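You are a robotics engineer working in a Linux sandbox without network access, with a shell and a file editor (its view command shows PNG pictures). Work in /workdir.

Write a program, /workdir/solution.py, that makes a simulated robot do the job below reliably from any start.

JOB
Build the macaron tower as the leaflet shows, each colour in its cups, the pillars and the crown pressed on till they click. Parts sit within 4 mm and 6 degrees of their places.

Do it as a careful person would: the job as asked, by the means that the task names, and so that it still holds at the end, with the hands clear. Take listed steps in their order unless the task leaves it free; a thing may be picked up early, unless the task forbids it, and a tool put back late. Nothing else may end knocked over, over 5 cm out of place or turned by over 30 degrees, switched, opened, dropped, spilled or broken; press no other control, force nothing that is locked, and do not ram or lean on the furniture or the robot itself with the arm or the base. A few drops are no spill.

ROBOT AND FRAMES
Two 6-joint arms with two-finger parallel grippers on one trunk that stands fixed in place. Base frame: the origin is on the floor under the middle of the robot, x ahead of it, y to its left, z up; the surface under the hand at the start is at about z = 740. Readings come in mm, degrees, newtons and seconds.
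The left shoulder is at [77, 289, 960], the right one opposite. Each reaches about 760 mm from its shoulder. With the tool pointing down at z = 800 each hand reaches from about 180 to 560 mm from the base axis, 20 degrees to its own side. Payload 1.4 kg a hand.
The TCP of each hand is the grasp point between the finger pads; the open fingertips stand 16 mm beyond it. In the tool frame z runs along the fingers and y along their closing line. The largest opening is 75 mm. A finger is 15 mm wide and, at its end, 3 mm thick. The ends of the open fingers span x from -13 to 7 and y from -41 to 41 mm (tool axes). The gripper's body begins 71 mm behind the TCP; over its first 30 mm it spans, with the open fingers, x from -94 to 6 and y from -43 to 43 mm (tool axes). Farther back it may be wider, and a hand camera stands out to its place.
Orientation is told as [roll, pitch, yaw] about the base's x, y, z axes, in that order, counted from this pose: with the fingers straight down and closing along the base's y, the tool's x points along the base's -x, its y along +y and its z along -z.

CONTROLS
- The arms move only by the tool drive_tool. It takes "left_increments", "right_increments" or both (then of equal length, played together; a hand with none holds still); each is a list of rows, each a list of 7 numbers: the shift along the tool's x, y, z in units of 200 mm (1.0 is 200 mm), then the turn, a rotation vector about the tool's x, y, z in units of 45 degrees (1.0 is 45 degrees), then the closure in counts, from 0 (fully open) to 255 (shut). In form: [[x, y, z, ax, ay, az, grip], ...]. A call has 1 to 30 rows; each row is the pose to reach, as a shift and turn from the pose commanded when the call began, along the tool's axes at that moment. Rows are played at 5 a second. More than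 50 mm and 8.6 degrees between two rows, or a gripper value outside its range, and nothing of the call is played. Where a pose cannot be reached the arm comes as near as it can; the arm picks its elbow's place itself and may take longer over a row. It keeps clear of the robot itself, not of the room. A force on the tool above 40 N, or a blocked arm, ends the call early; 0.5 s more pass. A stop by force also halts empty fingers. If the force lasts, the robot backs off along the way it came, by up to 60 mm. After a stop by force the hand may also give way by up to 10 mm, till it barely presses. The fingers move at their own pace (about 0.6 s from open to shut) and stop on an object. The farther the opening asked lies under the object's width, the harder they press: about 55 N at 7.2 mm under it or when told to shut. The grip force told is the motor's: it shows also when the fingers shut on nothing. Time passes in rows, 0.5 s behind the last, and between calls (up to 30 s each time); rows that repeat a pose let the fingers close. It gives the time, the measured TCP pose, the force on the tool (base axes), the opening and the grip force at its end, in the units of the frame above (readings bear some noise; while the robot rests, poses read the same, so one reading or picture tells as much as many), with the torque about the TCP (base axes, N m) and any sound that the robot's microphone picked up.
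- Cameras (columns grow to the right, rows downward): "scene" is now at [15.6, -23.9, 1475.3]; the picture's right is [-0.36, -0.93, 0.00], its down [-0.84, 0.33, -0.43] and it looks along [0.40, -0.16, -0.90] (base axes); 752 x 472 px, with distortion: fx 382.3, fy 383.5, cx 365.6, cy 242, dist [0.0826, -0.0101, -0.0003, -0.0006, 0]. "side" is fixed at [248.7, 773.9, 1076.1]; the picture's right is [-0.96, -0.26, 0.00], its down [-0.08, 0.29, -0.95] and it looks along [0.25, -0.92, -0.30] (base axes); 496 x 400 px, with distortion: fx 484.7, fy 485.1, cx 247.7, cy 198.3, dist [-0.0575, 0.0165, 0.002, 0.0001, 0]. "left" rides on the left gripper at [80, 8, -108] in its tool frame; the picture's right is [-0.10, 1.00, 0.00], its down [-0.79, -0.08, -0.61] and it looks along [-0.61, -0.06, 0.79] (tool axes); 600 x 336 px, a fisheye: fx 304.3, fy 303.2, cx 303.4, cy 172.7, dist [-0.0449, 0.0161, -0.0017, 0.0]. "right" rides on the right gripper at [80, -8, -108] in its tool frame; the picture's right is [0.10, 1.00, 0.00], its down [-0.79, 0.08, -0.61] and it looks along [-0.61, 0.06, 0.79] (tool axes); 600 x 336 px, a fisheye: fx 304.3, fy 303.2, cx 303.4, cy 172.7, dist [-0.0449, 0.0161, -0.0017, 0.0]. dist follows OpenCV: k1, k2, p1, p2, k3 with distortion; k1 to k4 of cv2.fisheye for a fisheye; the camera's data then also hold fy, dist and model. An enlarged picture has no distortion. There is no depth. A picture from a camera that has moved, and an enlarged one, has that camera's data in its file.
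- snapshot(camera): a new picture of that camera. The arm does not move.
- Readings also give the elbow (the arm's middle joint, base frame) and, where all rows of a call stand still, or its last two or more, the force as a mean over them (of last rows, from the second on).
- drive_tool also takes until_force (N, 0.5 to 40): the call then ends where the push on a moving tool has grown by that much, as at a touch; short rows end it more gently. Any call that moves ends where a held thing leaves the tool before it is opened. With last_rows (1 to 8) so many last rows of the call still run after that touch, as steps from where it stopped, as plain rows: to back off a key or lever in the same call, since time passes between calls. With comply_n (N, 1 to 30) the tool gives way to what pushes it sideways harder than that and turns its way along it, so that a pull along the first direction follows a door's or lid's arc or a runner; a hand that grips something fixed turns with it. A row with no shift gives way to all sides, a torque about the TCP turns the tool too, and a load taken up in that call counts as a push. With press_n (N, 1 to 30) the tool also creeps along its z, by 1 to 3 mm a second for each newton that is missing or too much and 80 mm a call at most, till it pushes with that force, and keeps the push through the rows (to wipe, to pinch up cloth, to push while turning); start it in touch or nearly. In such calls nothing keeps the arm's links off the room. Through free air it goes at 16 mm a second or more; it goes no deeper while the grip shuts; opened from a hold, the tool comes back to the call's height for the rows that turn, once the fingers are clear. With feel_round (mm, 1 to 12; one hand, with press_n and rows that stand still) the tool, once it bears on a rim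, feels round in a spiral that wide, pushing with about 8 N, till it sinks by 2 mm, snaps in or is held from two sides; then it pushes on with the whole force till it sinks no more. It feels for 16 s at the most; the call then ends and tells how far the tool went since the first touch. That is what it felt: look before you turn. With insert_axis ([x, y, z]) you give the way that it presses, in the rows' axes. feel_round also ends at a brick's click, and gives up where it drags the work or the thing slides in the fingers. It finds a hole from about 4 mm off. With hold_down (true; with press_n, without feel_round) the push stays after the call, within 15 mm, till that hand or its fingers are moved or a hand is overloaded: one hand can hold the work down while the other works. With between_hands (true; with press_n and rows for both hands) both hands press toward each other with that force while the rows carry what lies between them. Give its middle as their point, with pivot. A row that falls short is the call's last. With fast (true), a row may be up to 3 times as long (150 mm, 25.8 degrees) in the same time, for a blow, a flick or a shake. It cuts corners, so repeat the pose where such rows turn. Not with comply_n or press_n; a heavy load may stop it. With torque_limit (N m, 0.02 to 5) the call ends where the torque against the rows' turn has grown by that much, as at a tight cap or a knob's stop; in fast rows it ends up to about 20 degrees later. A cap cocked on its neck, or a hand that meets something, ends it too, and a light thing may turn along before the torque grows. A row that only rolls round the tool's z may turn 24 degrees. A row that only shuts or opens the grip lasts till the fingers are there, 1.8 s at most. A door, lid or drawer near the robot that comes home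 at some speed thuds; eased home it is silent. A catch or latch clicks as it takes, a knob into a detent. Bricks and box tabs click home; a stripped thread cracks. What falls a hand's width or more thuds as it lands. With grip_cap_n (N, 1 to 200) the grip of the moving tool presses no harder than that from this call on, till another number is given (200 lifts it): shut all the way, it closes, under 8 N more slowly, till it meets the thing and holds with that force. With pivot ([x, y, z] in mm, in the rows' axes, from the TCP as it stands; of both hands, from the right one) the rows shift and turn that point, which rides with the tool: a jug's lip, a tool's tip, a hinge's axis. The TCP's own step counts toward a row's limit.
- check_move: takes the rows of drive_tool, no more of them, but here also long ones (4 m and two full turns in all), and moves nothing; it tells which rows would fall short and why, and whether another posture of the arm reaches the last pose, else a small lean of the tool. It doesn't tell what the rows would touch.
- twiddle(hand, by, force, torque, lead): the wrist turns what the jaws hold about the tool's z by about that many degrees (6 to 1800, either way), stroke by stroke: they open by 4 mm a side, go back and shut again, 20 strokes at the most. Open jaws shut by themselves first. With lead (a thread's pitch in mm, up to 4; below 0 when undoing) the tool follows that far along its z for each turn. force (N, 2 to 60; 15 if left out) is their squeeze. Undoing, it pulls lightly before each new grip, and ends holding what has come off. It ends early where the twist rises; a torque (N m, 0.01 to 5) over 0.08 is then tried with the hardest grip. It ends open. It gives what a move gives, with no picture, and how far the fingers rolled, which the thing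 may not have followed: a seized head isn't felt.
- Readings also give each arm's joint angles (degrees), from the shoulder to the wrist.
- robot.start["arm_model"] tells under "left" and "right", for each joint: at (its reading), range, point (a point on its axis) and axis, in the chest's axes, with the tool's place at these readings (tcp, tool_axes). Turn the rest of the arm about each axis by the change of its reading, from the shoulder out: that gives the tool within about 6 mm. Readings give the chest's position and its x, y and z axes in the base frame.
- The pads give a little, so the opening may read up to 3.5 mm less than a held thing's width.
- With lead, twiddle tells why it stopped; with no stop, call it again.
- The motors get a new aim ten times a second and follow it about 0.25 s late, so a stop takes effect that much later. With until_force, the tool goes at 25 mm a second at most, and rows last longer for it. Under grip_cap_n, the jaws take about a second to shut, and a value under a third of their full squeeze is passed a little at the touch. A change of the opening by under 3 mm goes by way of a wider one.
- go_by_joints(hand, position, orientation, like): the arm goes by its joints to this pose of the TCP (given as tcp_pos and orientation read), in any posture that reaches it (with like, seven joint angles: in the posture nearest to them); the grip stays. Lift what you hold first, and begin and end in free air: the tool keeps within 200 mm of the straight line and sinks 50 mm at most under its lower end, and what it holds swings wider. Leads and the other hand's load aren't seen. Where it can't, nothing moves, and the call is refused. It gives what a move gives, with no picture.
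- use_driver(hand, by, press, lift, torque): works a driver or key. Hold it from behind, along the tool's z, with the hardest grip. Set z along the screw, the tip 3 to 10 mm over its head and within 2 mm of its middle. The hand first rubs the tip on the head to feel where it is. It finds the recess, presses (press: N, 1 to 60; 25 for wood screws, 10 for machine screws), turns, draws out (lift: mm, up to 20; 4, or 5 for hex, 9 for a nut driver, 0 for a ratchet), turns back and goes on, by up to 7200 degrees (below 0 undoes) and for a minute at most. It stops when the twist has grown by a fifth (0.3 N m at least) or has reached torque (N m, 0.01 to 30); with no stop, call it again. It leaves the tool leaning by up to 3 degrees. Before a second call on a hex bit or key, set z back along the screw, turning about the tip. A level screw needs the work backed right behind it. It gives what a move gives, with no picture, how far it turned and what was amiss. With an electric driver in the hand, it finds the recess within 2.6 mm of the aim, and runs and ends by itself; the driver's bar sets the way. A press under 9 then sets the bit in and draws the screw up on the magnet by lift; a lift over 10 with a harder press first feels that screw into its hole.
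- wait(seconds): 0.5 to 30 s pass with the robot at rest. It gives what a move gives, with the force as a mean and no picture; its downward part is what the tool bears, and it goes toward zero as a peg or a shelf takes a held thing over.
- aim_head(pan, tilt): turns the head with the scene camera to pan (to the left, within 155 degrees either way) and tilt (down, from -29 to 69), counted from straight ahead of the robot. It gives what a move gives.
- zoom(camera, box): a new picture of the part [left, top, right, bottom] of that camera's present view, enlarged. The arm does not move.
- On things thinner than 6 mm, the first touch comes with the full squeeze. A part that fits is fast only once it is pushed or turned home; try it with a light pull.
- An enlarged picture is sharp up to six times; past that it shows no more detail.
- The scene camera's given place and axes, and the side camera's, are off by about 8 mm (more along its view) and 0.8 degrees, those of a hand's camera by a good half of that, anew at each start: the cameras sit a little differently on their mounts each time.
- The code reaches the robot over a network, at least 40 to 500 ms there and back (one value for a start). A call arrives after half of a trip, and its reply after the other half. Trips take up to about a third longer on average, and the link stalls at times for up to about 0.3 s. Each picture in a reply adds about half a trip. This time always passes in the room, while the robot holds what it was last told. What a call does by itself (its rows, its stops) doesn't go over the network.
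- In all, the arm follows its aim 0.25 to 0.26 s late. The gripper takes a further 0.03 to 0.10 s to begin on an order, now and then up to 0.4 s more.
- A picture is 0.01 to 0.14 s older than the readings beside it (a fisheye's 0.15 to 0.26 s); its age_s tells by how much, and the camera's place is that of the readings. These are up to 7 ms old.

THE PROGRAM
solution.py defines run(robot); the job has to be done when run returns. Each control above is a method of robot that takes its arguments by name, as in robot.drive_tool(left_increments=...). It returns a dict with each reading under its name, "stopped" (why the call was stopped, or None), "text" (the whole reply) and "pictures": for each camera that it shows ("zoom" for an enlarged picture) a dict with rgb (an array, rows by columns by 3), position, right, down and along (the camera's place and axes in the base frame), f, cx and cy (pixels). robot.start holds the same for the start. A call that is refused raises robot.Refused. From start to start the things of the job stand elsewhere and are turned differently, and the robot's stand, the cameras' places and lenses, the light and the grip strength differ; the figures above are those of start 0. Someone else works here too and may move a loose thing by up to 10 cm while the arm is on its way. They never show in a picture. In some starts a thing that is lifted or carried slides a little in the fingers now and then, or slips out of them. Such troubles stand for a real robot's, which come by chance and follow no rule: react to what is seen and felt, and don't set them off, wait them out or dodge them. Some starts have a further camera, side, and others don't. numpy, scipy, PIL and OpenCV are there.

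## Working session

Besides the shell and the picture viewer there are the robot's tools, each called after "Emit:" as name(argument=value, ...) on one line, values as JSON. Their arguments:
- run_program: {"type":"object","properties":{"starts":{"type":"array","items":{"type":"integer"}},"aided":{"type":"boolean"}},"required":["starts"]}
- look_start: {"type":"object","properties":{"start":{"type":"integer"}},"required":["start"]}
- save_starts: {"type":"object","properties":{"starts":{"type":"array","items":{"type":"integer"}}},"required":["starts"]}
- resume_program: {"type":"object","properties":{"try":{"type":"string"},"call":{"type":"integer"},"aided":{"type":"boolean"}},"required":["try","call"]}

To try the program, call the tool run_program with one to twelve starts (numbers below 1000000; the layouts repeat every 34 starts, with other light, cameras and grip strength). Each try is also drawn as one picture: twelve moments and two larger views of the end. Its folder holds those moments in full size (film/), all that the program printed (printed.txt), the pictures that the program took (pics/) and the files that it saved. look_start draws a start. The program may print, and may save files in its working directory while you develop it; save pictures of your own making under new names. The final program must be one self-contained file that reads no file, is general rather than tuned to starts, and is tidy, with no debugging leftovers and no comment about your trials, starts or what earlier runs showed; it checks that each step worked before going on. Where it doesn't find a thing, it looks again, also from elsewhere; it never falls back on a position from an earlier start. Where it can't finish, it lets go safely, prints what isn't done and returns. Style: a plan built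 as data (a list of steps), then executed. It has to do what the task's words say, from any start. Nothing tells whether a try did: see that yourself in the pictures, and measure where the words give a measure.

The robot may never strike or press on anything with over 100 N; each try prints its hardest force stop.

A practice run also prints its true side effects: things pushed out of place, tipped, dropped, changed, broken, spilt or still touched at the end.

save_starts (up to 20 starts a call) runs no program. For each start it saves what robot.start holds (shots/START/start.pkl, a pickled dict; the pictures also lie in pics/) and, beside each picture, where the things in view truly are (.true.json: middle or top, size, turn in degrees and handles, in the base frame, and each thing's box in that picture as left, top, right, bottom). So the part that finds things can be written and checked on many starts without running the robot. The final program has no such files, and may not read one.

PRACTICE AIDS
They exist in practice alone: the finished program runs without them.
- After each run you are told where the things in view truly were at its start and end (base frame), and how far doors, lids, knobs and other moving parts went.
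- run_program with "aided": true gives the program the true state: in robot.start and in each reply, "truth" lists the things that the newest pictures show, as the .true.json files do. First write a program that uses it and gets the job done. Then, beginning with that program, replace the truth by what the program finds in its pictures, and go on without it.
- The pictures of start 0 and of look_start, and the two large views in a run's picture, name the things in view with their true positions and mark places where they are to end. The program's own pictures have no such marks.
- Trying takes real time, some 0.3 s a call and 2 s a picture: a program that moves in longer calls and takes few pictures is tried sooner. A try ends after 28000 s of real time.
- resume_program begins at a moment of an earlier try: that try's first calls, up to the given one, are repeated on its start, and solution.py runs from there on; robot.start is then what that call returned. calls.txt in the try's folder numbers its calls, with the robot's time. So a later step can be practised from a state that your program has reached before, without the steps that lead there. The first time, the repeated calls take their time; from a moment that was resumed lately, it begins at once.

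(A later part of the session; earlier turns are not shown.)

```bash
cd /workdir; cat src/40_room.py
```

```text
# ---------------------------------------------------------------------------------------------- the room

TRAY_HALF, TRAY_FLOOR, TRAY_RIM = np.array([180.0, 107.0]), 4.0, 13.0
LEAFLET_HALF_WIDTH, LEAFLET_DEPTH, LEAFLET_HEIGHT = 210.0, 157.0, 252.0
CELL, MAP_CORNER, MAP_SHAPE = 3.0, np.array([120.0, -950.0]), (270, 500)


@dataclass(eq=False)
class Thing:
    name: str
    pose: Pose
    host: "Thing" = None      # the part of the tower that it has been put on

    @property
    def shape(self):
        return SHAPES[self.name]

    @property
    def built(self):
        return self.name == "base" or self.host is not None

    def pieces(self):
        return pieces_of(self.name, self.pose)

    def cylinders(self):
        """Upright cylinders (x, y, radius, bottom, top) that cover it."""
        found = []
        for solid in self.shape.solids:
            radius, ends = max(r for r, _ in solid), self.pose.at([UP * solid[0][1], UP * solid[-1][1]])
            rise = radius * np.sin(np.radians(self.pose.tilt))
            found.append([*ends.mean(0)[:2], radius + flat_distance(*ends) / 2, ends[:, 2].min() - rise,
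                          ends[:, 2].max() + rise])
        return found


def gap(across, upward):
    """The distance from a solid, given the distances from its side and from its top or bottom."""
    return np.where((across > 0) & (upward > 0), np.hypot(across, upward), np.maximum(across, upward))


def gap_to_stand(points):
    x, y, z = points.T
    return gap(np.maximum(x - STAND_FRONT, np.abs(y) - STAND_HALF_WIDTH), np.maximum(z - STAND_TOP, STAND_BOTTOM - z))


def raised(tool, height):
    """The tool's pose straight above; close to the robot's stand, slanting away from it."""
    return tool.shifted([np.clip(STAND_FRONT + 20 + 0.5 * height - tool.p[0], 0, 0.6 * height), 0, height])


class Room:
    """What is known of the things on the table, and of what the arms must not touch."""

    def __init__(self):
        self.things = []
        self.tray = self.leaflet = self.table = self.table_half = None
        self.unexplored_top = TABLE + 110

    def all(self, name):
        return [thing for thing in self.things if thing.name == name]

    def one(self, name):
        found = self.all(name)
        if not found:
            raise Trouble(f"the {name} is not to be seen")
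        return found[0]

    def loose(self, name):
        return [thing for thing in self.all(name) if not thing.built]

    @property
    def deck(self):
        """The tower's top plate."""
        return max((thing for thing in self.things if thing.built and thing.shape.colour == "white"),
                   key=lambda thing: thing.pose.p[2])

    @property
    def twist(self):
        """How far the top plate is turned from the way that the leaflet shows."""
        return wrap(self.deck.pose.yaw - self.one("base").pose.yaw)

    def outside_tray(self, points):
        return np.max(np.abs(self.tray.local(points)[..., :2]) - TRAY_HALF, axis=-1)

    def outside_table(self, points):
        return np.max(np.abs(self.table.local(points)[..., :2]) - self.table_half, axis=-1)

    @property
    def levels(self):
        """The heights at which loose things may lie."""
        return [TABLE] + [thing.pose.p[2] + thing.shape.floor for thing in self.things
                          if thing.built and thing.shape.cups]

    def ground(self, point):
        """The height of what a thing at a point stands on."""
        floors = [thing.pose.p[2] + thing.shape.floor for thing in self.things
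                  if thing.built and thing.shape.cups and flat_distance(thing.pose.p, point) < thing.shape.radius]
        return max([TABLE + (TRAY_FLOOR if self.tray and self.outside_tray(point) < 0 else 0)]
                   + [z for z in floors if z < point[2] + 9])

    def gap_to_leaflet(self, points):
        if not self.leaflet:
            return np.full(len(points), np.inf)
        x, y, height = self.leaflet.local(points).T
        before = (height * LEAFLET_DEPTH - x * LEAFLET_HEIGHT) / np.hypot(LEAFLET_DEPTH, LEAFLET_HEIGHT)
        beside = np.abs(y) - LEAFLET_HALF_WIDTH if self.table else before
        return gap(beside, np.maximum(before, height - LEAFLET_HEIGHT))

    def is_in_sight(self, eye, point):
        """Whether neither the robot's stand nor the leaflet lies between an eye and a point."""
        line = np.linspace(eye, point + 10 * UP, 30)
        return gap_to_stand(line).min() > 8 and not (self.table and self.gap_to_leaflet(line).min() < 0)

    def around(self, point, but=()):
        """The pieces of the things that stand near a point."""
        return [piece for thing in self.things if thing not in but and flat_distance(thing.pose.p, point) < 220
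                for piece in thing.pieces()]

    def obstacles(self, things):
        """A function that gives each sphere's distance from the furniture and the given things."""
        cylinders = np.array([c for thing in things for c in thing.cylinders()])

        def distances(points):
            places, z = points[:, :3], points[:, 2]
            gaps = [z - self.unexplored_top, np.hypot(places[:, 0], places[:, 1]) - MAST_RADIUS, gap_to_stand(places),
                    self.gap_to_leaflet(places) - 3]
            if len(cylinders):
                across = np.hypot(places[:, :1] - cylinders[:, 0], places[:, 1:2] - cylinders[:, 1]) - cylinders[:, 2]
                gaps.append(gap(across, np.maximum(cylinders[:, 3] - z[:, None], z[:, None] - cylinders[:, 4])).min(1))
            if self.tray:
                outside = self.outside_tray(places)
                gaps += [gap(outside, z - TABLE - TRAY_FLOOR), gap(np.abs(outside + 5) - 5, z - TABLE - TRAY_RIM)]
            if self.table:
                x, y, _ = self.table.local(places).T
                gaps += [self.table_half[0] + 15 - x, self.table_half[1] + 40 + y]
            return np.min(gaps, axis=0) - points[:, 3]

        return distances


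def map_of(view, image, z):
    """An image of the view, laid out on a map of the level z; and where the view shows that level."""
    cells = np.moveaxis(np.indices(MAP_SHAPE), 0, -1) * CELL + MAP_CORNER
    points = np.concatenate([cells, np.full(MAP_SHAPE + (1,), z)], -1)
    pixels = view.project(points).astype(np.float32)
    visible = cv2.remap(cv2.dilate(view.hand_mask, square(7)), pixels, None, cv2.INTER_NEAREST, borderValue=1) == 0
    visible &= np.linalg.norm(points - view.camera.p, axis=-1) < 2.2 * (view.camera.p[2] - z)
    return cv2.remap(image, pixels, None, cv2.INTER_LINEAR) * visible, visible


def table_map(views):
    """A map of the table's level: 1 where some view shows the bare table, -1 where only something else."""
    likeness, visible = zip(*(map_of(view, view.likeness("table") * (view.value > 45), TABLE) for view in views))
    return np.where(np.max(likeness, axis=0) > 0.5, 1, -1).astype(np.float32) * np.any(visible, axis=0)


def peaks_of(image, least, spacing):
    """Where the image is at its highest, as (row, column), the highest first."""
    peaks = np.argwhere((image == cv2.dilate(image, square(2 * spacing + 1))) & (image > least))
    return peaks[np.argsort(-image[tuple(peaks.T)])]


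def match_pattern(chart, points, signs, yaws):
    """The level pose at which points with the given signs agree best with the map, and how well (up to 1)."""
    size = int(np.linalg.norm(points, axis=1).max() / CELL) + 2
    chart, best = cv2.GaussianBlur(chart, (0, 0), 0.8), (None, -1.0)
    for yaw in yaws:
        kernel = np.zeros((2 * size + 1,) * 2, np.float32)
        cells = np.round(points @ about_z(yaw)[:2, :2].T / CELL).astype(int) + size
        np.add.at(kernel, tuple(cells.T), signs / len(signs))
        scores = cv2.filter2D(chart, -1, kernel, borderType=cv2.BORDER_CONSTANT)
        cell = np.unravel_index(scores.argmax(), scores.shape)
        if scores[cell] > best[1]:
            best = Pose([*(np.array(cell) * CELL + MAP_CORNER), TABLE], about_z(yaw)), float(scores[cell])
    return best


def find_outline_on_table(chart, low, high, yaws, open_behind=False):
    """Finds a rectangle that covers the table, from low to high in its own axes."""
    points = np.moveaxis(np.mgrid[low[0] - 12:high[0] + 12:2, low[1] - 12:high[1] + 12:2], 0, -1).reshape(-1, 2) + 1
    outside = np.max(np.maximum(low - points, points - high), axis=1)
    keep = (outside > -12) & (points[:, 0] < (high[0] - 12 if open_behind else np.inf))
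    pose, _ = match_pattern(chart, points[keep], np.sign(outside[keep]), yaws)
    return match_pattern(chart, points[keep], np.sign(outside[keep]), pose.yaw + np.arange(-2, 2.1, 0.5))


def find_furniture(room, views):
    """Finds the table, and on it the tray and the leaflet. Tells whether the views showed them."""
    chart = table_map(views)
    tray, tray_score = find_outline_on_table(chart, -TRAY_HALF, TRAY_HALF, np.arange(-90, 90, 4))
    leaflet, leaflet_score = find_outline_on_table(
        chart, np.array([0, -LEAFLET_HALF_WIDTH]), np.array([90, LEAFLET_HALF_WIDTH]), np.arange(-32, 33, 4), True)
    if tray_score < 0.25 or leaflet_score < 0.42:
        return False
    bare = cv2.morphologyEx((chart > 0).astype(np.uint8), cv2.MORPH_OPEN, square(4))
    _, labels, stats, _ = cv2.connectedComponentsWithStats(cv2.dilate(bare, square(7)))
    cells = np.argwhere((labels == 1 + stats[1:, cv2.CC_STAT_AREA].argmax()) & (bare > 0))
    middle, size, yaw = cv2.minAreaRect((cells * CELL + MAP_CORNER).astype(np.float32))
    room.table, room.table_half = Pose([*middle, TABLE], about_z(wrap(yaw, 90))), np.array(sorted(size)) / 2
    room.tray, room.leaflet = tray, leaflet
    return True


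# ---------------------------------------------------------------------------------------------- finding things

def plate_guesses(view, name, blocked):
    """Poses at which a plate's cups would lie on gold rings of the picture."""
    shape, cups = SHAPES[name], np.array(cup_places(name))
    radius = np.hypot(*np.mgrid[-9:10, -9:10]) * CELL
    on_ring, inside = (radius > CUP_INNER) & (radius < CUP_OUTER), radius < CUP_INNER - 4
    gold, _ = map_of(view, np.clip(view.likeness("gold"), 0, 1) * (blocked == 0), TABLE + shape.floor + 2)
    scores = cv2.filter2D(gold, -1, on_ring / on_ring.sum() - inside / inside.sum())
    rings = np.array([[*(cell * CELL + MAP_CORNER), TABLE + shape.floor] for cell in peaks_of(scores, 0.22, 8)[:30]])
    chord, ranked = flat_distance(*cups[:2]), []
    for a, b in itertools.permutations(rings, 2):
        if abs(flat_distance(a, b) / chord - 1) < 0.2:
            axes = about_z(heading(b - a) - heading(cups[1] - cups[0]))
            pose = Pose((a + b) / 2 - axes @ cups[:2].mean(0), axes)
            offs = np.linalg.norm(pose.at(cups)[:, None] - rings, axis=-1)
            matched = offs.min(1) < 18
            ranked.append((matched.sum(), pose, cups[matched], view.project(rings[offs.argmin(1)[matched]])))
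    for count, pose, points, pixels in sorted(ranked, key=lambda entry: -entry[0])[:3]:
        if count >= max(2, len(cups) - 3):
            change = least_squares(lambda x: np.r_[(view.project(pose.nudged(x).at(points)) - pixels).ravel(),
                                                   x[:3] / 15, x[3:] / [2, 2, 10]], np.zeros(6)).x
            yield pose.nudged(change)


def blob_guesses(view, name, blocked):
    """Poses at which a macaron or a gold part would stand on thick patches of its colour."""
    shape, room = SHAPES[name], view.hand.room
    mask = cv2.morphologyEx((view.likeness(shape.colour) > 0.55).astype(np.uint8), cv2.MORPH_CLOSE, square(3))
    depth = cv2.GaussianBlur(cv2.distanceTransform(mask * (blocked == 0), cv2.DIST_L2, 5), (0, 0), 1.5)
    heights = [16] if name in (*FLAVOURS, *ON_SIDE) else np.arange(shape.solids[0][-1][1], 15, -18)
    levels = room.levels if name in FLAVOURS else [TABLE]
    for (row, column), height, level in itertools.product(peaks_of(depth, 2.5, 5), heights, levels):
        point = view.on_level([column, row], level + height)
        foot = point - height * UP
        if (flat_distance(point, view.camera.p) < 650 and 7 < depth[row, column] / view.scale(point) < 30
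                and abs(room.ground(foot) - level) < 9):
            yield Pose(foot)


def guesses(room, view, name, but=()):
    """Poses at which the picture may show such a part, leaving out the things that are known."""
    if name in ON_EDGE:
        return [Pose(guess.p, about_z(yaw)) for guess in guesses(room, view, ON_EDGE[name], but)
                for yaw in range(0, 180, 30)]
    colour = SHAPES[name].colour
    alike = {colour} if name in FLAVOURS else {"white", *GOLDEN} if name in ON_SIDE else {"white"}
    blocked = view.hidden([piece for thing in room.things if thing not in but and thing.shape.colour in alike
                           for piece in thing.pieces()])
    found = (plate_guesses if colour == "white" else blob_guesses)(view, name, blocked)
    return [laid_over(view, name, guess.p) if name in ON_SIDE else guess
            for guess in found if room.is_in_sight(view.camera.p, guess.p)]


def laid_over(view, name, point):
    """The pose near a point at which a gold part on its side covers the most gold."""
    poses = (Pose(point + along * toward(yaw), about_z(yaw)) for yaw in range(0, 360, 15) for along in (-10, 0, 10))
    return max(poses, key=lambda pose: filled(view, name, pose, []))


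def filled(view, name, pose, others):
    """The share of a part's visible inside that has its colour."""
    pieces = [Piece(name, MACARON[-3:], pose, pose.p[2])] if name in FLAVOURS else pieces_of(name, pose)
    mask = np.zeros(view.shape, np.uint8)
    for piece in pieces:
        view.paint(mask, piece.borders(view))
    hidden = view.hidden(view.far_to_near(pieces[:1] + others), pieces[0])
    inside = (cv2.erode(mask, square(3)) > 0) & (hidden == 0)
    colour = SHAPES[name].colour
    return np.sum(view.measure(colour, view.rgb[inside])[0] > 1.3 * least_likeness(colour)) / max(inside.sum(), 1)


def test_guess(room, view, name, guess, reach, but=()):
    """Fits a part that stands near the guess. Gives the fit, and how well it agrees with the picture (up to 1)."""
    others = room.around(guess.p, but)
    level = Pose([*guess.p[:2], room.ground(guess.p)], about_z(guess.yaw))
    fit = fit_part(view, name, level, [10, 10, 2.5, 1, 1, 8], others, reach)
    if abs(fit.pose.p[2] - level.p[2]) > 15 or not fit.count:
        return fit, 0.0
    return fit, fit.share * (fit.share if SHAPES[name].colour == "white" else filled(view, name, fit.pose, others))


def examine(room, views, name, guess, source):
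    """Tests a guess in the view that it came from, then in the nearest others. Gives the pose, and a score that
    is positive where the thing is there."""
    fits, score, evidence = [], 0.0, 0.0
    for view in sorted(views, key=lambda view: (view is not source, np.linalg.norm(view.camera.p - guess.p))):
        if view.shows(guess.p) and evidence < 4:
            fit, quality = test_guess(room, view, name, guess, 6.0 if fits else 9.0)
            seen = min(fit.visible / 70, 1.0)
            score += (quality - 0.45) * seen * min(view.scale(guess.p), 1.0)
            evidence += seen
            if quality > 0.55 and seen > 0.35:
                fits.append((fit.count * view.scale(guess.p) ** 2, fit.pose))
                guess = fits[0][1]
        if not fits:
            return guess, -1.0
    weights = [weight for weight, _ in fits]
    pose = guess.nudged(np.average([guess.change_to(pose) for _, pose in fits], axis=0, weights=weights))
    return Pose([*pose.p[:2], room.ground(pose.p)], about_z(pose.yaw)), score


def missing(room):
    """The names of the things that the plan needs and that have not been found."""
    needed = Counter(["base"] + [step[1] for step in PLAN])
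    return needed - Counter(FALLEN.get(thing.name, thing.name) for thing in room.things)


def is_vacant(room, name, pose, but=()):
    if room.table and room.outside_table(pose.p) > 10:
        return False
    return all(flat_distance(pose.p, thing.pose.p) > thing.shape.radius + SHAPES[name].radius - 10
               for thing in room.things if abs(thing.pose.p[2] - pose.p[2]) < 11 and thing not in but
               and not (thing.host and thing.shape.cups))


def find_missing(room, views, fallen=()):
    """Adds to the room whichever of the missing things the views show. A part is sought after those that it
    could be taken for a piece of."""
    def is_missing(name):
        return missing(room)[FALLEN.get(name, name)]

    for group in (["base"], ["large tier"], ["small tier"], [*FLAVOURS, "crown", "long pillar"], ["short pillar"]):
        found = []
        for name in filter(is_missing, group + [name for name in fallen if FALLEN[name] in group]):
            settled = []
            for view, guess in ((view, guess) for view in views for guess in guesses(room, view, name)):
                if is_vacant(room, name, guess) and all(flat_distance(guess.p, place) > 22 for place in settled):
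                    pose, score = examine(room, views, name, guess, view)
                    found.append((score, name, pose))
                    if score > 0.3:
                        settled.append(pose.p)
                    if score > 0.5 and SHAPES[name].colour == "white":
                        break
        for score, name, pose in sorted(found, key=lambda entry: -entry[0]):
            if score > 0.08 and is_missing(name) and is_vacant(room, name, pose):
                room.things.append(Thing(name, pose))


def sight(room, view, thing, spread, reach=6.0):
    """The fit of a thing near where it is thought to be."""
    return fit_part(view, thing.name, thing.pose, spread, room.around(thing.pose.p, [thing]), reach)


def review(room, view):
    """Takes note of loose things near the hand that have been moved."""
    unconfirmed = [thing for thing in room.things if not thing.built and thing is not view.hand.load
                   and flat_distance(thing.pose.p, view.tool.p) < 280
                   and not (view.shows(thing.pose.p) and sight(room, view, thing, [5, 5, 2, 1, 1, 4]).good)]
    for name in {thing.name for thing in unconfirmed}:
        for guess in guesses(room, view, name, unconfirmed):
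            thing = min((thing for thing in unconfirmed if thing.name == name),
                        key=lambda thing: flat_distance(thing.pose.p, guess.p), default=None)
            if thing and flat_distance(thing.pose.p, guess.p) < 140 and is_vacant(room, name, guess, [thing]):
                fit, quality = test_guess(room, view, name, guess, 9.0, [thing])
                if quality > 0.75 and fit.count > 30 and view.scale(guess.p) > 0.8:
                    if flat_distance(thing.pose.p, fit.pose.p) > 20 or flat_distance(fit.pose.p, view.tool.p) < 40:
                        thing.pose = upright(fit.pose)
                    unconfirmed.remove(thing)


def sight_tower(room, view, start=None):
    """Corrects the tower's place, and how its top plate is turned. Tells whether the picture showed them."""
    deck, tower = room.deck, [thing for thing in room.things if thing.built]
    parts = [thing for thing in tower if thing.pose.p[2] >= deck.pose.p[2] or thing.shape.colour == "gold"]
    level = deck.pose.shifted((TABLE - room.one("base").pose.p[2]) * UP) if start is None else start
    pieces = [piece.moved(level @ deck.pose.inverse()) for part in parts for piece in part.pieces()]
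    others = room.around(deck.pose.p, parts)
    for reach in (4.0, 10.0):
        fit = fit_outline(view, pieces, level, [reach, reach, 2.5, 0.3, 0.3, reach], others, reach)
        if fit.good and fit.count > 50 and abs(fit.pose.p[2] - level.p[2]) < 10:
            motion, shift = upright(fit.pose) @ deck.pose.inverse(), fit.pose.p - deck.pose.p
            for thing in tower:
                thing.pose = upright(motion @ thing.pose) if deck in (thing, thing.host) else thing.pose.shifted(shift)
            return True
    return False


def seek_tower(room, view):
    """Finds the tower where it has been shifted on the table."""
    base, deck, rim = room.one("base"), room.deck, SHAPES["base"].radius
    points = np.vstack([circle(60)[:, :2] * (rim + off) for off in (-14, -7, 9, 16)])
    cells = np.moveaxis(np.indices(MAP_SHAPE), 0, -1) * CELL + MAP_CORNER
    chart = table_map([view]) * (np.linalg.norm(cells - base.pose.p[:2], axis=-1) < rim + 140)
    place, _ = match_pattern(chart, points, np.sign(np.linalg.norm(points, axis=1) - rim), [0])
    return any(sight_tower(room, view, Pose(deck.pose.p + place.p - base.pose.p, about_z(deck.pose.yaw + twist)))
               for twist in (0, 12, -12, 24, -24))
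```

```bash
cd /workdir; cat src/50_hand.py src/60_survey.py
```

```text
# ---------------------------------------------------------------------------------------------- the hands

FULL_OPENING = 75.0
JOINT_PACE = 5.5      # the most that a joint turns in a row
LEAST_BEND = 25.0     # with a straighter elbow the arm does not follow well
BEND = np.array([0, -0.49, 1, -0.51, 0, 0])     # bends a stretched arm and leaves the tool nearly in place
# An arm's errors: six joint offsets, six sags under its weight, a shift of the whole arm and one of the gripper.
ERRORS_LIKELY = np.r_[np.zeros(6), 0, 0.7, 0.4, 0.5, 1.0, 0, np.zeros(6)]
ERRORS_SPREAD = np.r_[1.5, 1, 1, 2.5, 2.5, 2.5, 0.01, 0.6, 0.5, 0.6, 0.6, 0.01, 12, 12, 10, 2, 1, 2]


def true_joints(hand, q, errors):
    return q + errors[:6] + errors[6:12] * gravity_arms(hand, q)


def true_pose(hand, q, errors):
    return forward(hand, true_joints(hand, q, errors)).shifted(errors[12:15]) @ Pose(errors[15:])


def friction(hand, q):
    """How far each joint trails its command."""
    return np.array([0.2, 0.14, 0.2, 0.28, 0.22, 0.25]) + [0, 0.88, 0.25, 0.16, 0.35, 0] * np.abs(gravity_arms(hand, q))


def bent(q):
    return q + BEND * max(LEAST_BEND - q[2], 0)


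def rows_between(a, b):
    """How many rows at full pace lie between two poses."""
    cosine = (np.trace(a.R.T @ b.R) - 1) / 2
    return max(np.linalg.norm(b.p - a.p) / 36, np.degrees(np.arccos(np.clip(cosine, -1, 1))) / 6.0)


class Hand:
    """One arm with its gripper and camera. Poses are true ones; joint angles are those that the motors read."""

    def __init__(self, robot, name, readings, room):
        self.robot, self.name, self.readings, self.room = robot, name, readings, room
        self.errors, self.mount, self.cast = ERRORS_LIKELY, nominal_mount(name), np.zeros(2)
        self.grip, self.load, self.hold, self.other = 0, None, None, None
        self.aim, self.slack, self.lead = self.joints, np.zeros(6), np.zeros(6)
        self.snags, self.clicked = [], False

    def reading(self, key):
        return np.array(self.readings[f"{self.name}_{key}"], float)

    @property
    def read_pose(self):
        axes = Rotation.from_euler("xyz", self.reading("orientation"), degrees=True).as_matrix()
        return Pose(self.reading("tcp_pos"), axes @ TOOL_DOWN)

    @property
    def joints(self):
        coarse, fine = self.reading("joint angles")[[0, 1, 3, 4, 5, 6]], inverse(self.name, self.read_pose)
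        return coarse if np.abs(fine - coarse).max() > 0.2 else fine

    def pose_at(self, q):
        return true_pose(self.name, q, self.errors)

    @property
    def pose(self):
        return self.pose_at(self.joints)

    @property
    def opening(self):
        return float(self.reading("grip_width"))

    def joints_near(self, pose, spare=1.5):
        """The joint angles that come nearest to a pose, with so many degrees to spare."""
        q = inverse(self.name, pose.shifted(-self.errors[12:15]) @ Pose(-self.errors[15:])) - self.errors[:6]
        q = q - self.errors[6:12] * gravity_arms(self.name, q)
        return np.clip(bent(q), *(JOINT_RANGE + [spare, -spare]).T)

    def joints_for(self, pose, spare=3.0):
        """The joint angles for a pose; None where it is out of reach."""
        q = self.joints_near(pose, spare)
        return q if q[2] > LEAST_BEND + 2 and rows_between(self.pose_at(q), pose) < 0.05 else None

    def call(self, control, **arguments):
        try:
            reply = getattr(self.robot, control)(**arguments)
        except self.robot.Refused as refusal:
            raise Trouble(f"a call was refused: {refusal}") from refusal
        self.readings.update({key: value for key, value in reply.items() if key.startswith(("left_", "right_"))})
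        if self.load:
            self.load.pose = self.pose @ self.hold
        for sound in re.findall("snap|click|pop", reply.get("heard") or ""):
            self.clicked = sound != "pop"
        return reply

    # ---- looking

    def look(self, box=None):
        reply = self.call("zoom", camera=self.name, box=box) if box else self.call("snapshot", camera=self.name)
        picture = reply["pictures"]["zoom" if box else self.name]
        return View(picture, self)

    def pose_to_see(self, point, distance, axes, off_axis=22.0):
        """The pose with these axes in which a point shows just beyond the fingertips."""
        return Pose(point - axes @ (self.mount.p + distance * about_y(-off_axis)[:, 2]), axes)

    # ---- keeping clear

    def tool_spheres(self, opening=None, load=None, hold=None):
        spheres = [gripper_spheres(self.opening if opening is None else opening),
                   np.r_[self.mount.at([0, 0, -13]), 16]]
        if load:
            points = np.vstack([piece.points[::4] for piece in pieces_of(load.name, hold) if piece.solid is not RING])
            spheres.append(np.c_[points, np.zeros(len(points))])
        return np.vstack(spheres)

    def gaps(self, tool_spheres, things, other_joints):
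        """A function that tells, for given joint angles, how far each of the arm's spheres keeps from the things,
        the furniture, the other arm and its own shoulder."""
        others = np.vstack(arm_spheres(self.other.name, other_joints, self.other.tool_spheres()))
        others = others[others[:, 3] > 3] + [0, 0, 0, 32]
        distances, shift = self.room.obstacles(things), np.r_[self.errors[12:15], 0]
        true_spheres = tool_spheres + np.r_[self.errors[15:], 0]

        def at(q):
            true = np.vstack(arm_spheres(self.name, true_joints(self.name, q, self.errors), true_spheres)[:2]) + shift
            tool, links, root = arm_spheres(self.name, q, tool_spheres)      # the robot guards itself by its readings
            own = np.minimum(apart(tool, root) + 8, gap_to_stand(tool[:, :3]) - tool[:, 3] - 8)
            return np.min([distances(true), apart(np.vstack([tool, links]), others),
                           np.r_[own, np.full(len(links), np.inf)]], axis=0)

        return at

    def clearance(self):
        """A function that tells how far the arm, as it is, keeps from everything at given joint angles."""
        gaps = self.gaps(self.tool_spheres(None, self.load, self.hold),
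                         [thing for thing in self.room.things if thing is not self.load], self.other.joints)
        return lambda q: gaps(q).min()

    # ---- moving

    def drive(self, aims, **options):
        """Plays commands, each as (joint angles, slack, grip). Gives the reason if they were stopped."""
        while aims:
            origin, rows = forward(self.name, self.aim).inverse(), []
            for aim, _, grip in aims[:30]:
                step = origin @ forward(self.name, aim)
                rows.append([*map(float, step.p / 200), *map(float, turn_of(step.R) / 45), grip])
                if np.linalg.norm(turn_of(step.R)) > 90:
                    break
            reply = self.call("drive_tool", **{f"{self.name}_increments": rows}, **options)
            self.aim, self.slack, self.grip = aims[len(rows) - 1]
            aims = aims[len(rows):]
            if reply["stopped"] or "out of reach" in reply["text"]:
                self.stay()
                return reply["stopped"] or "a row fell short"
        return None

    def stay(self):
        """Commands the pose that the arm is in. A stop leaves the command unknown, and rows count from it."""
        self.aim, self.slack = self.joints, np.zeros(6)
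        with contextlib.suppress(Trouble):
            self.call("go_by_joints", hand=self.name, position=self.reading("tcp_pos").tolist(),
                      orientation=self.reading("orientation").tolist(), like=self.reading("joint angles").tolist())

    def follow(self, path, pace=1.0, touching=False):
        """Drives along joint angles, easing in and out. Each joint's command leads it by its friction, and by
        what it has lately fallen short."""
        poses = [forward(self.name, q) for q in path]
        lengths = np.maximum([rows_between(a, b) for a, b in zip(poses, poses[1:])],
                             np.abs(np.diff(path, axis=0)).max(1) / JOINT_PACE)
        lengths = np.r_[0, np.cumsum(lengths / pace + 1e-6)]
        for count in itertools.count(2):
            steps = np.minimum(np.minimum(0.12 * 2.5 ** np.arange(count)[::-1], 0.5 * (1 + np.arange(count))), 1)
            if steps.sum() >= lengths[-1]:
                break
        marks = np.cumsum(steps) / steps.sum() * lengths[-1]
        stations = np.stack([np.interp(marks, lengths, angles) for angles in np.transpose(path)], -1)
        spans, slack, aims = np.ptp(path, axis=0), self.slack, [(self.aim, self.slack, self.grip)]
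        for previous, q in zip([path[0], *stations], stations):
            slack = np.clip(slack + (spans > 0.08) * (q - previous) / 0.03, -1, 1)
            last, aim = aims[-1][0], np.where(spans > 0.08, q + self.lead + friction(self.name, q) * slack, self.aim)
            parts = 1 + int(rows_between(forward(self.name, last), forward(self.name, aim)) / 1.2)
            aims += [(part, slack, self.grip) for part in np.linspace(last, aim, parts + 1)[1:]]
        stopped = self.drive(aims[1:] + aims[-1:])
        if stopped:
            self.snag(f"the {self.name} hand was stopped: {stopped}")
        force = np.linalg.norm(self.reading("contact_force"))
        if not touching and force > 10 and np.linalg.norm(poses[-1].p - self.read_pose.p) > 22:
            self.snag(f"something holds the {self.name} hand back")
        if not touching and force < 12:
            self.lead = 0.85 * self.lead + 0.35 * (spans > 0.4) * np.clip(path[-1] - self.joints, -1, 1)

    def glide(self, goal, pace=0.4, start=None, touching=False):
        """Moves in a straight line, or as near to that as the arm can."""
        start = start or self.pose
        shares = np.linspace(0, 1, 2 + int(4 * rows_between(start, goal)))
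        path = [self.joints_near(start.nudged(start.change_to(goal) * share)) for share in shares]
        if rows_between(self.pose_at(path[-1]), goal) > 0.6:
            raise Trouble("a pose is out of reach")
        self.follow(path, pace, touching)

    def settle(self, goal, within):
        """Corrects until the tool is in line with the goal."""
        for _ in range(4):
            if np.linalg.norm(self.pose.change_to(goal) * [1, 1, 0.4, 1, 1, 0.4]) < within:
                break
            if self.pose.p[2] > goal.p[2] + 7 and self.reading("contact_force")[2] > 5:
                self.snag(f"something is under the {self.name} hand")
            self.glide(goal)

    def snag(self, what):
        """Gives up a move, stops pushing, and remembers to avoid this pose."""
        self.snags.append(self.pose)
        self.drive(self.relaxing())
        raise Trouble(what)

    def retreats(self, q):
        """Joint angles that are higher up than the given ones, and nearer to the shoulder or farther out."""
        pose = self.pose_at(q)
        inward = -toward(SIDE[self.name] * q[0])
        shifts = [up * UP + back * inward
                  for up, back in ((50, 0), (40, 60), (110, 20), (110, 110), (190, 60), (40, 170), (200, 190))]
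        found = [self.joints_for(pose.shifted(shift), 6.0) for shift in [*shifts, [70, 0, 50], [70, 0, 150]]]
        found += [np.array([q[0], *tucked, 90, q[5]]) for tucked in ((5, 88, 79), (-12, 102, 79), (15, 75, 79))]
        return [q for q in found if q is not None]

    def route(self, end):
        """Joint angles along a short way to the end that keeps clear of everything."""
        clear, start = self.clearance(), self.joints
        nodes = [start, end] + self.retreats(start) + self.retreats(end)
        poses = [forward(self.name, q) for q in nodes]
        lengths = np.array([[rows_between(a, b) for b in poses] for a in poses])
        stops = range(2, len(nodes))
        ways = [(0, *via, 1) for count in range(3) for via in itertools.permutations(stops, count)]
        ways.sort(key=lambda way: sum(lengths[leg] + 0.5 for leg in zip(way, way[1:])))
        ends = [(poses[index].p, clear(nodes[index])) for index in (0, 1)]

        def leg(a, b):
            return np.linspace(nodes[a], nodes[b], 3 + int(2.5 * lengths[a, b]))[1:]

        @functools.lru_cache(maxsize=None)
        def is_free(a, b, margin):
            return all(clear(q) > min(margin, *(room - 3 + 0.12 * np.linalg.norm(forward(self.name, q).p - place)
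                                                for place, room in ends)) for q in leg(a, b))

        for margin in (28, 12):
            for way in ways:
                if all(is_free(a, b, margin) for a, b in zip(way, way[1:])):
                    return np.vstack([start] + [leg(a, b) for a, b in zip(way, way[1:])])
        self.snags.append(self.pose_at(end))
        raise Trouble(f"the {self.name} hand finds no free way")

    def travel(self, goal):
        end = self.joints_near(goal)
        if rows_between(self.pose_at(end), goal) > 0.25:
            raise Trouble("a pose is out of reach")
        self.follow(self.route(end))

    @property
    def rest(self):
        return Pose([250, -SIDE[self.name] * 470, 1000], tool_axes(-SIDE[self.name] * 20, 0))

    def park(self):
        if np.linalg.norm(self.pose.p - self.rest.p) > 30:
            self.travel(self.rest)

    def lower(self, goal, within=2.0):
        """Comes down on a goal from above, lining up on the way."""
        above = raised(goal, 9)
        for _ in range(3):
            self.glide(above)
            self.settle(above, 1.8)
            self.glide(goal, 0.2, touching=True)
            if flat_distance(self.pose.p, goal.p) < within:
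                break
        short = self.pose.p[2] - goal.p[2]
        if 2.5 < short < 9:
            self.glide(goal.shifted(-short * UP), 0.2, touching=True)
        if self.pose.p[2] > goal.p[2] + 6:
            self.snag(f"something is under the {self.name} hand")

    def leaned_into_reach(self, pose):
        """A pose, leaned away from the shoulder if the wrist cannot get there otherwise."""
        axis = np.cross(toward(heading(pose.p - SHOULDER[self.name])), UP)
        poses = [Pose(pose.p, turn(lean * axis) @ pose.R) for lean in range(0, 21, 2)]
        return next((leaned for leaned in poses if rows_between(self.pose_at(self.joints_near(leaned)), leaned) < 0.25),
                    pose)

    def rise(self, height):
        goal = self.leaned_into_reach(raised(self.pose, height))
        for _ in range(3):
            self.glide(goal)
            if self.pose.p[2] > goal.p[2] - 12:
                return
        self.snag(f"the {self.name} hand does not come up")

    def push(self, goal, depths, is_home):
        """Aims ever deeper under a goal, which makes the soft joints press ever harder, till the load is home."""
        start = self.pose
        for depth in depths:
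            deeper = goal.shifted(-depth * UP)
            self.glide(deeper, 0.1, start, touching=True)
            if is_home():
                return
            start = deeper
        self.snag(f"the {self.load.name} does not go home")

    def relaxing(self):
        """Commands that bring the aim back to where the arm is."""
        q, parts = bent(self.joints), 1 + int(3 * rows_between(forward(self.name, self.aim), self.read_pose))
        return [(aim, np.zeros(6), self.grip) for aim in [*np.linspace(self.aim, q, parts + 1)[1:], q]]

    def set_opening(self, opening, **options):
        """Opens or shuts the fingers. The joints are relaxed first, so that the jolt does not shift the hand."""
        grip = int(round(255 * np.clip(1 - opening / FULL_OPENING, 0, 1)))
        if self.drive(self.relaxing() + [(bent(self.joints), np.zeros(6), grip)], **options):
            self.drive([(self.aim, self.slack, grip)], **options)


# ---------------------------------------------------------------------------------------------- the survey

FINGER_BOX = [170, 60, 430, 320]
ROLLS = (0, 45, -45, 90, -90)
FIRST_LOOKS = ((250, -230, 1010, 0, 0), (300, -330, 1030, -10, 15), (230, -100, 1020, -20, 5),
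               (270, -280, 1070, 0, 5), (280, -160, 1060, 15, 15))
SURVEY = {"right": ((310, -20), (330, -520), (560, -620)), "left": ((600, 90), (330, 100), (340, 290), (600, 290))}
SEARCH = {"right": ((330, -20), (330, -250), (330, -520), (560, -620), (520, -350), (540, -60)),
          "left": ((330, 100), (600, 90), (340, 290), (600, 290))}


def colour_cast(view):
    """How far the camera shifts tints: the shift at which there is much both of the table's and of white."""
    samples, bins = tints(view.rgb[(view.value > 50) & (view.hand_mask == 0)]), np.linspace(-0.2, 0.2, 81)
    table, white = (cv2.GaussianBlur(np.histogram2d(*(samples - TINT[name]).T, (bins, bins))[0], (0, 0), 5)
                    for name in ("table", "white"))
    cast = bins[list(np.unravel_index(np.argmax(table * np.sqrt(white)), table.shape))]
    offsets = samples - TINT["table"]
    return np.median(offsets[np.linalg.norm(offsets - cast, axis=1) < 0.07], axis=0)


def sight_base(view):
    for guess in plate_guesses(view, "base", view.hand_mask):
        fit = fit_part(view, "base", guess, [30, 30, 30, 9, 9, 9], reach=5.0)
        if fit.share > 0.7 and fit.count > 180:
            return fit
    return None


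def sightings_of(room, views):
    """Each thing's place in each view that shows it well."""
    for view, thing in itertools.product(views, room.things):
        if view.shows(thing.pose.p):
            spread = [30, 30, 30, 9, 9, 9] if thing.shape.colour == "white" else [30, 30, 30, 1, 1, 1]
            fit = sight(room, view, thing, spread, 8.0)
            if fit.share > 0.7 and fit.count > (120 if thing.shape.colour == "white" else 32):
                yield view, thing, fit


def calibrate(room, sightings, views):
    """Fits the arms' errors and the things' places so that all sightings agree and show things standing level."""
    hands = list({view.hand.name: view.hand for view, _, _ in sightings}.values())
    things = list({id(thing): thing for _, thing, _ in sightings}.values())
    size = len(ERRORS_LIKELY)
    data = []
    for view, thing, fit in sightings:
        white = thing.shape.colour == "white"
        floor = [0.7, 0.7, 0.7, 0.2, 0.2, 0.15] if white else [1, 1, 1, 2, 2, 90]
        doubt = np.linalg.inv(fit.information + 1e-4 * np.eye(6)) + np.diag(floor) ** 2
        depth_doubt = (0.004 if white else 0.03) * (fit.pose.p - view.camera.p)
        doubt[:3, :3] += np.outer(depth_doubt, depth_doubt)
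        data.append((view, thing, view.tool.inverse() @ fit.pose, np.linalg.inv(np.linalg.cholesky(doubt))))
    for width in (30, 6, 3, 3):
        slopes = {}
        for view in views:
            view.place()
            nudged = (true_pose(view.hand.name, view.joints, view.hand.errors + way) for way in 0.01 * np.eye(size))
            slopes[id(view)] = np.array([view.tool.change_to(pose) for pose in nudged]).T / 0.01
        spread = np.r_[np.tile(ERRORS_SPREAD, len(hands)), np.tile([100, 100, 100, 100], len(things))]
        spread[size * len(hands) + 2::4] = [1.5 if thing.name in FLAVOURS else 0.3 for thing in things]
        matrix = [np.diag(1 / spread)]
        misses = [np.r_[np.concatenate([ERRORS_LIKELY - hand.errors for hand in hands]),
                        np.ravel([[0, 0, room.ground(t.pose.p) - t.pose.p[2], 0] for t in things])] / spread]
        for view, thing, relative, weight in data:
            pose, slope = view.tool @ relative, slopes[id(view)]
            yaw = pose.yaw - wrap(pose.yaw - thing.pose.yaw, 360 / max(len(thing.shape.cups), 1))
            miss = weight @ pose.change_to(Pose(thing.pose.p, about_z(yaw)))
            row = np.zeros((6, len(spread)))
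            first = size * hands.index(view.hand)
            row[:, first:first + size] = slope
            row[:3, first:first + size] += np.cross(np.radians(slope[3:].T), pose.p - view.tool.p).T
            row[[0, 1, 2, 5], size * len(hands) + 4 * things.index(thing) + np.arange(4)] = -1
            trust = (1 + miss @ miss / width ** 2) ** -0.5
            matrix.append(trust * weight @ row)
            misses.append(trust * miss)
        change = np.linalg.lstsq(np.vstack(matrix), np.concatenate(misses), rcond=None)[0]
        for index, hand in enumerate(hands):
            hand.errors = hand.errors + change[size * index:size * (index + 1)]
        for thing, (x, y, z, yaw) in zip(things, change[size * len(hands):].reshape(-1, 4)):
            thing.pose = thing.pose.nudged([x, y, z, 0, 0, yaw])
    for view in views:
        view.place()


def viewpoints(hand, point, distances, rolls=(0,), pitches=(0, 12, 25), margin=30):
    """Free poses from which the hand sees a point, with their joint angles."""
    bearing, clear = heading(point - SHOULDER[hand.name]), hand.clearance()
    for distance, pitch, roll, swing in itertools.product(distances, pitches, rolls, (0, 25, -25)):
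        pose = hand.pose_to_see(point, distance, tool_axes(bearing + swing, pitch, roll))
        q = hand.joints_for(pose, 8.0)
        if (q is not None and q[2] > 35 and pose.p[0] > 190 and hand.room.is_in_sight(pose.at(hand.mount.p), point)
                and clear(q) > margin):
            yield pose, q


def look_at(hand, point, distances=(380, 320, 450, 540), rolls=ROLLS):
    """Takes a picture of a point from wherever the hand can get to; None where it cannot."""
    for roll in rolls:
        for pose, _ in viewpoints(hand, point, distances, (roll,)):
            hand.travel(pose)
            return hand.look()
    return None


def prepare(hand, sightings, views):
    """Calibrates a hand's camera and, by sightings of the base, its arm."""
    room = hand.room
    if room.things:
        poses = [pose for pose, _ in viewpoints(hand, room.one("base").pose.p, (400, 460, 540), pitches=(15, 30, 40))]
    else:
        poses = [Pose([x, y, z], tool_axes(bearing, pitch)) for x, y, z, bearing, pitch in FIRST_LOOKS]
    for pose in poses[:6]:
        hand.travel(pose)
        hand.mount, error = fit_mount(hand.look(FINGER_BOX), nominal_mount(hand.name))
        view = hand.look()
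        hand.cast = colour_cast(view)
        fit = error < 2 and sight_base(view)
        if fit:
            views.append(view)
            break
    else:
        raise Trouble(f"the {hand.name} camera does not show both its fingers and the base")
    if not room.things:
        room.things.append(Thing("base", Pose([*fit.pose.p[:2], TABLE], about_z(fit.pose.yaw))))
        room.leaflet = Pose([fit.pose.p[0] + 90, 0, TABLE])
    base = room.one("base")
    sightings.append((view, base, fit))
    calibrate(room, sightings, views)
    options = list(viewpoints(hand, base.pose.p, (260, 330, 400, 480), (-85, -45, 0, 45, 85), (-12, 5, 22, 38)))
    visited = [view.joints]
    for _ in range(min(len(options), 5)):
        visited.append(max((q for _, q in options), key=lambda q: min(
            np.linalg.norm((q - other) * [1.5, 1, 1, 1, 1.5, 0.4]) for other in visited)))
    for q in sorted(visited[1:], key=lambda q: q[5]):
        hand.follow(hand.route(q))
        views.append(hand.look())
        fit = sight_base(views[-1])
        if fit:
            sightings.append((views[-1], base, fit))
    calibrate(room, sightings, views)


def map_out(room, views):
    """Finds everything that the views show. The things found refine the calibration, and with that the small
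    ones are sought afresh. Tells whether the furniture was found."""
    for _ in range(3):
        find_furniture(room, views)
        room.things = [thing for thing in room.things if thing.shape.colour == "white"]
        find_missing(room, views)
        calibrate(room, list(sightings_of(room, views)), views)
    return find_furniture(room, views)


def overview(hand, places):
    views = [look_at(hand, np.array([x, y, TABLE])) for x, y in places[hand.name]]
    hand.park()
    return list(filter(None, views))


def survey(room, right, left):
    """Calibrates both hands and finds everything on the table."""
    sightings, views = [], []
    left.park()
    for hand in right, left:
        prepare(hand, sightings, views)
        views += overview(hand, SURVEY)
    if not (map_out(room, views) or map_out(room, views + overview(right, SEARCH) + overview(left, SEARCH))):
        raise Trouble("the tray and the leaflet are not to be made out")
    room.unexplored_top = TABLE
```

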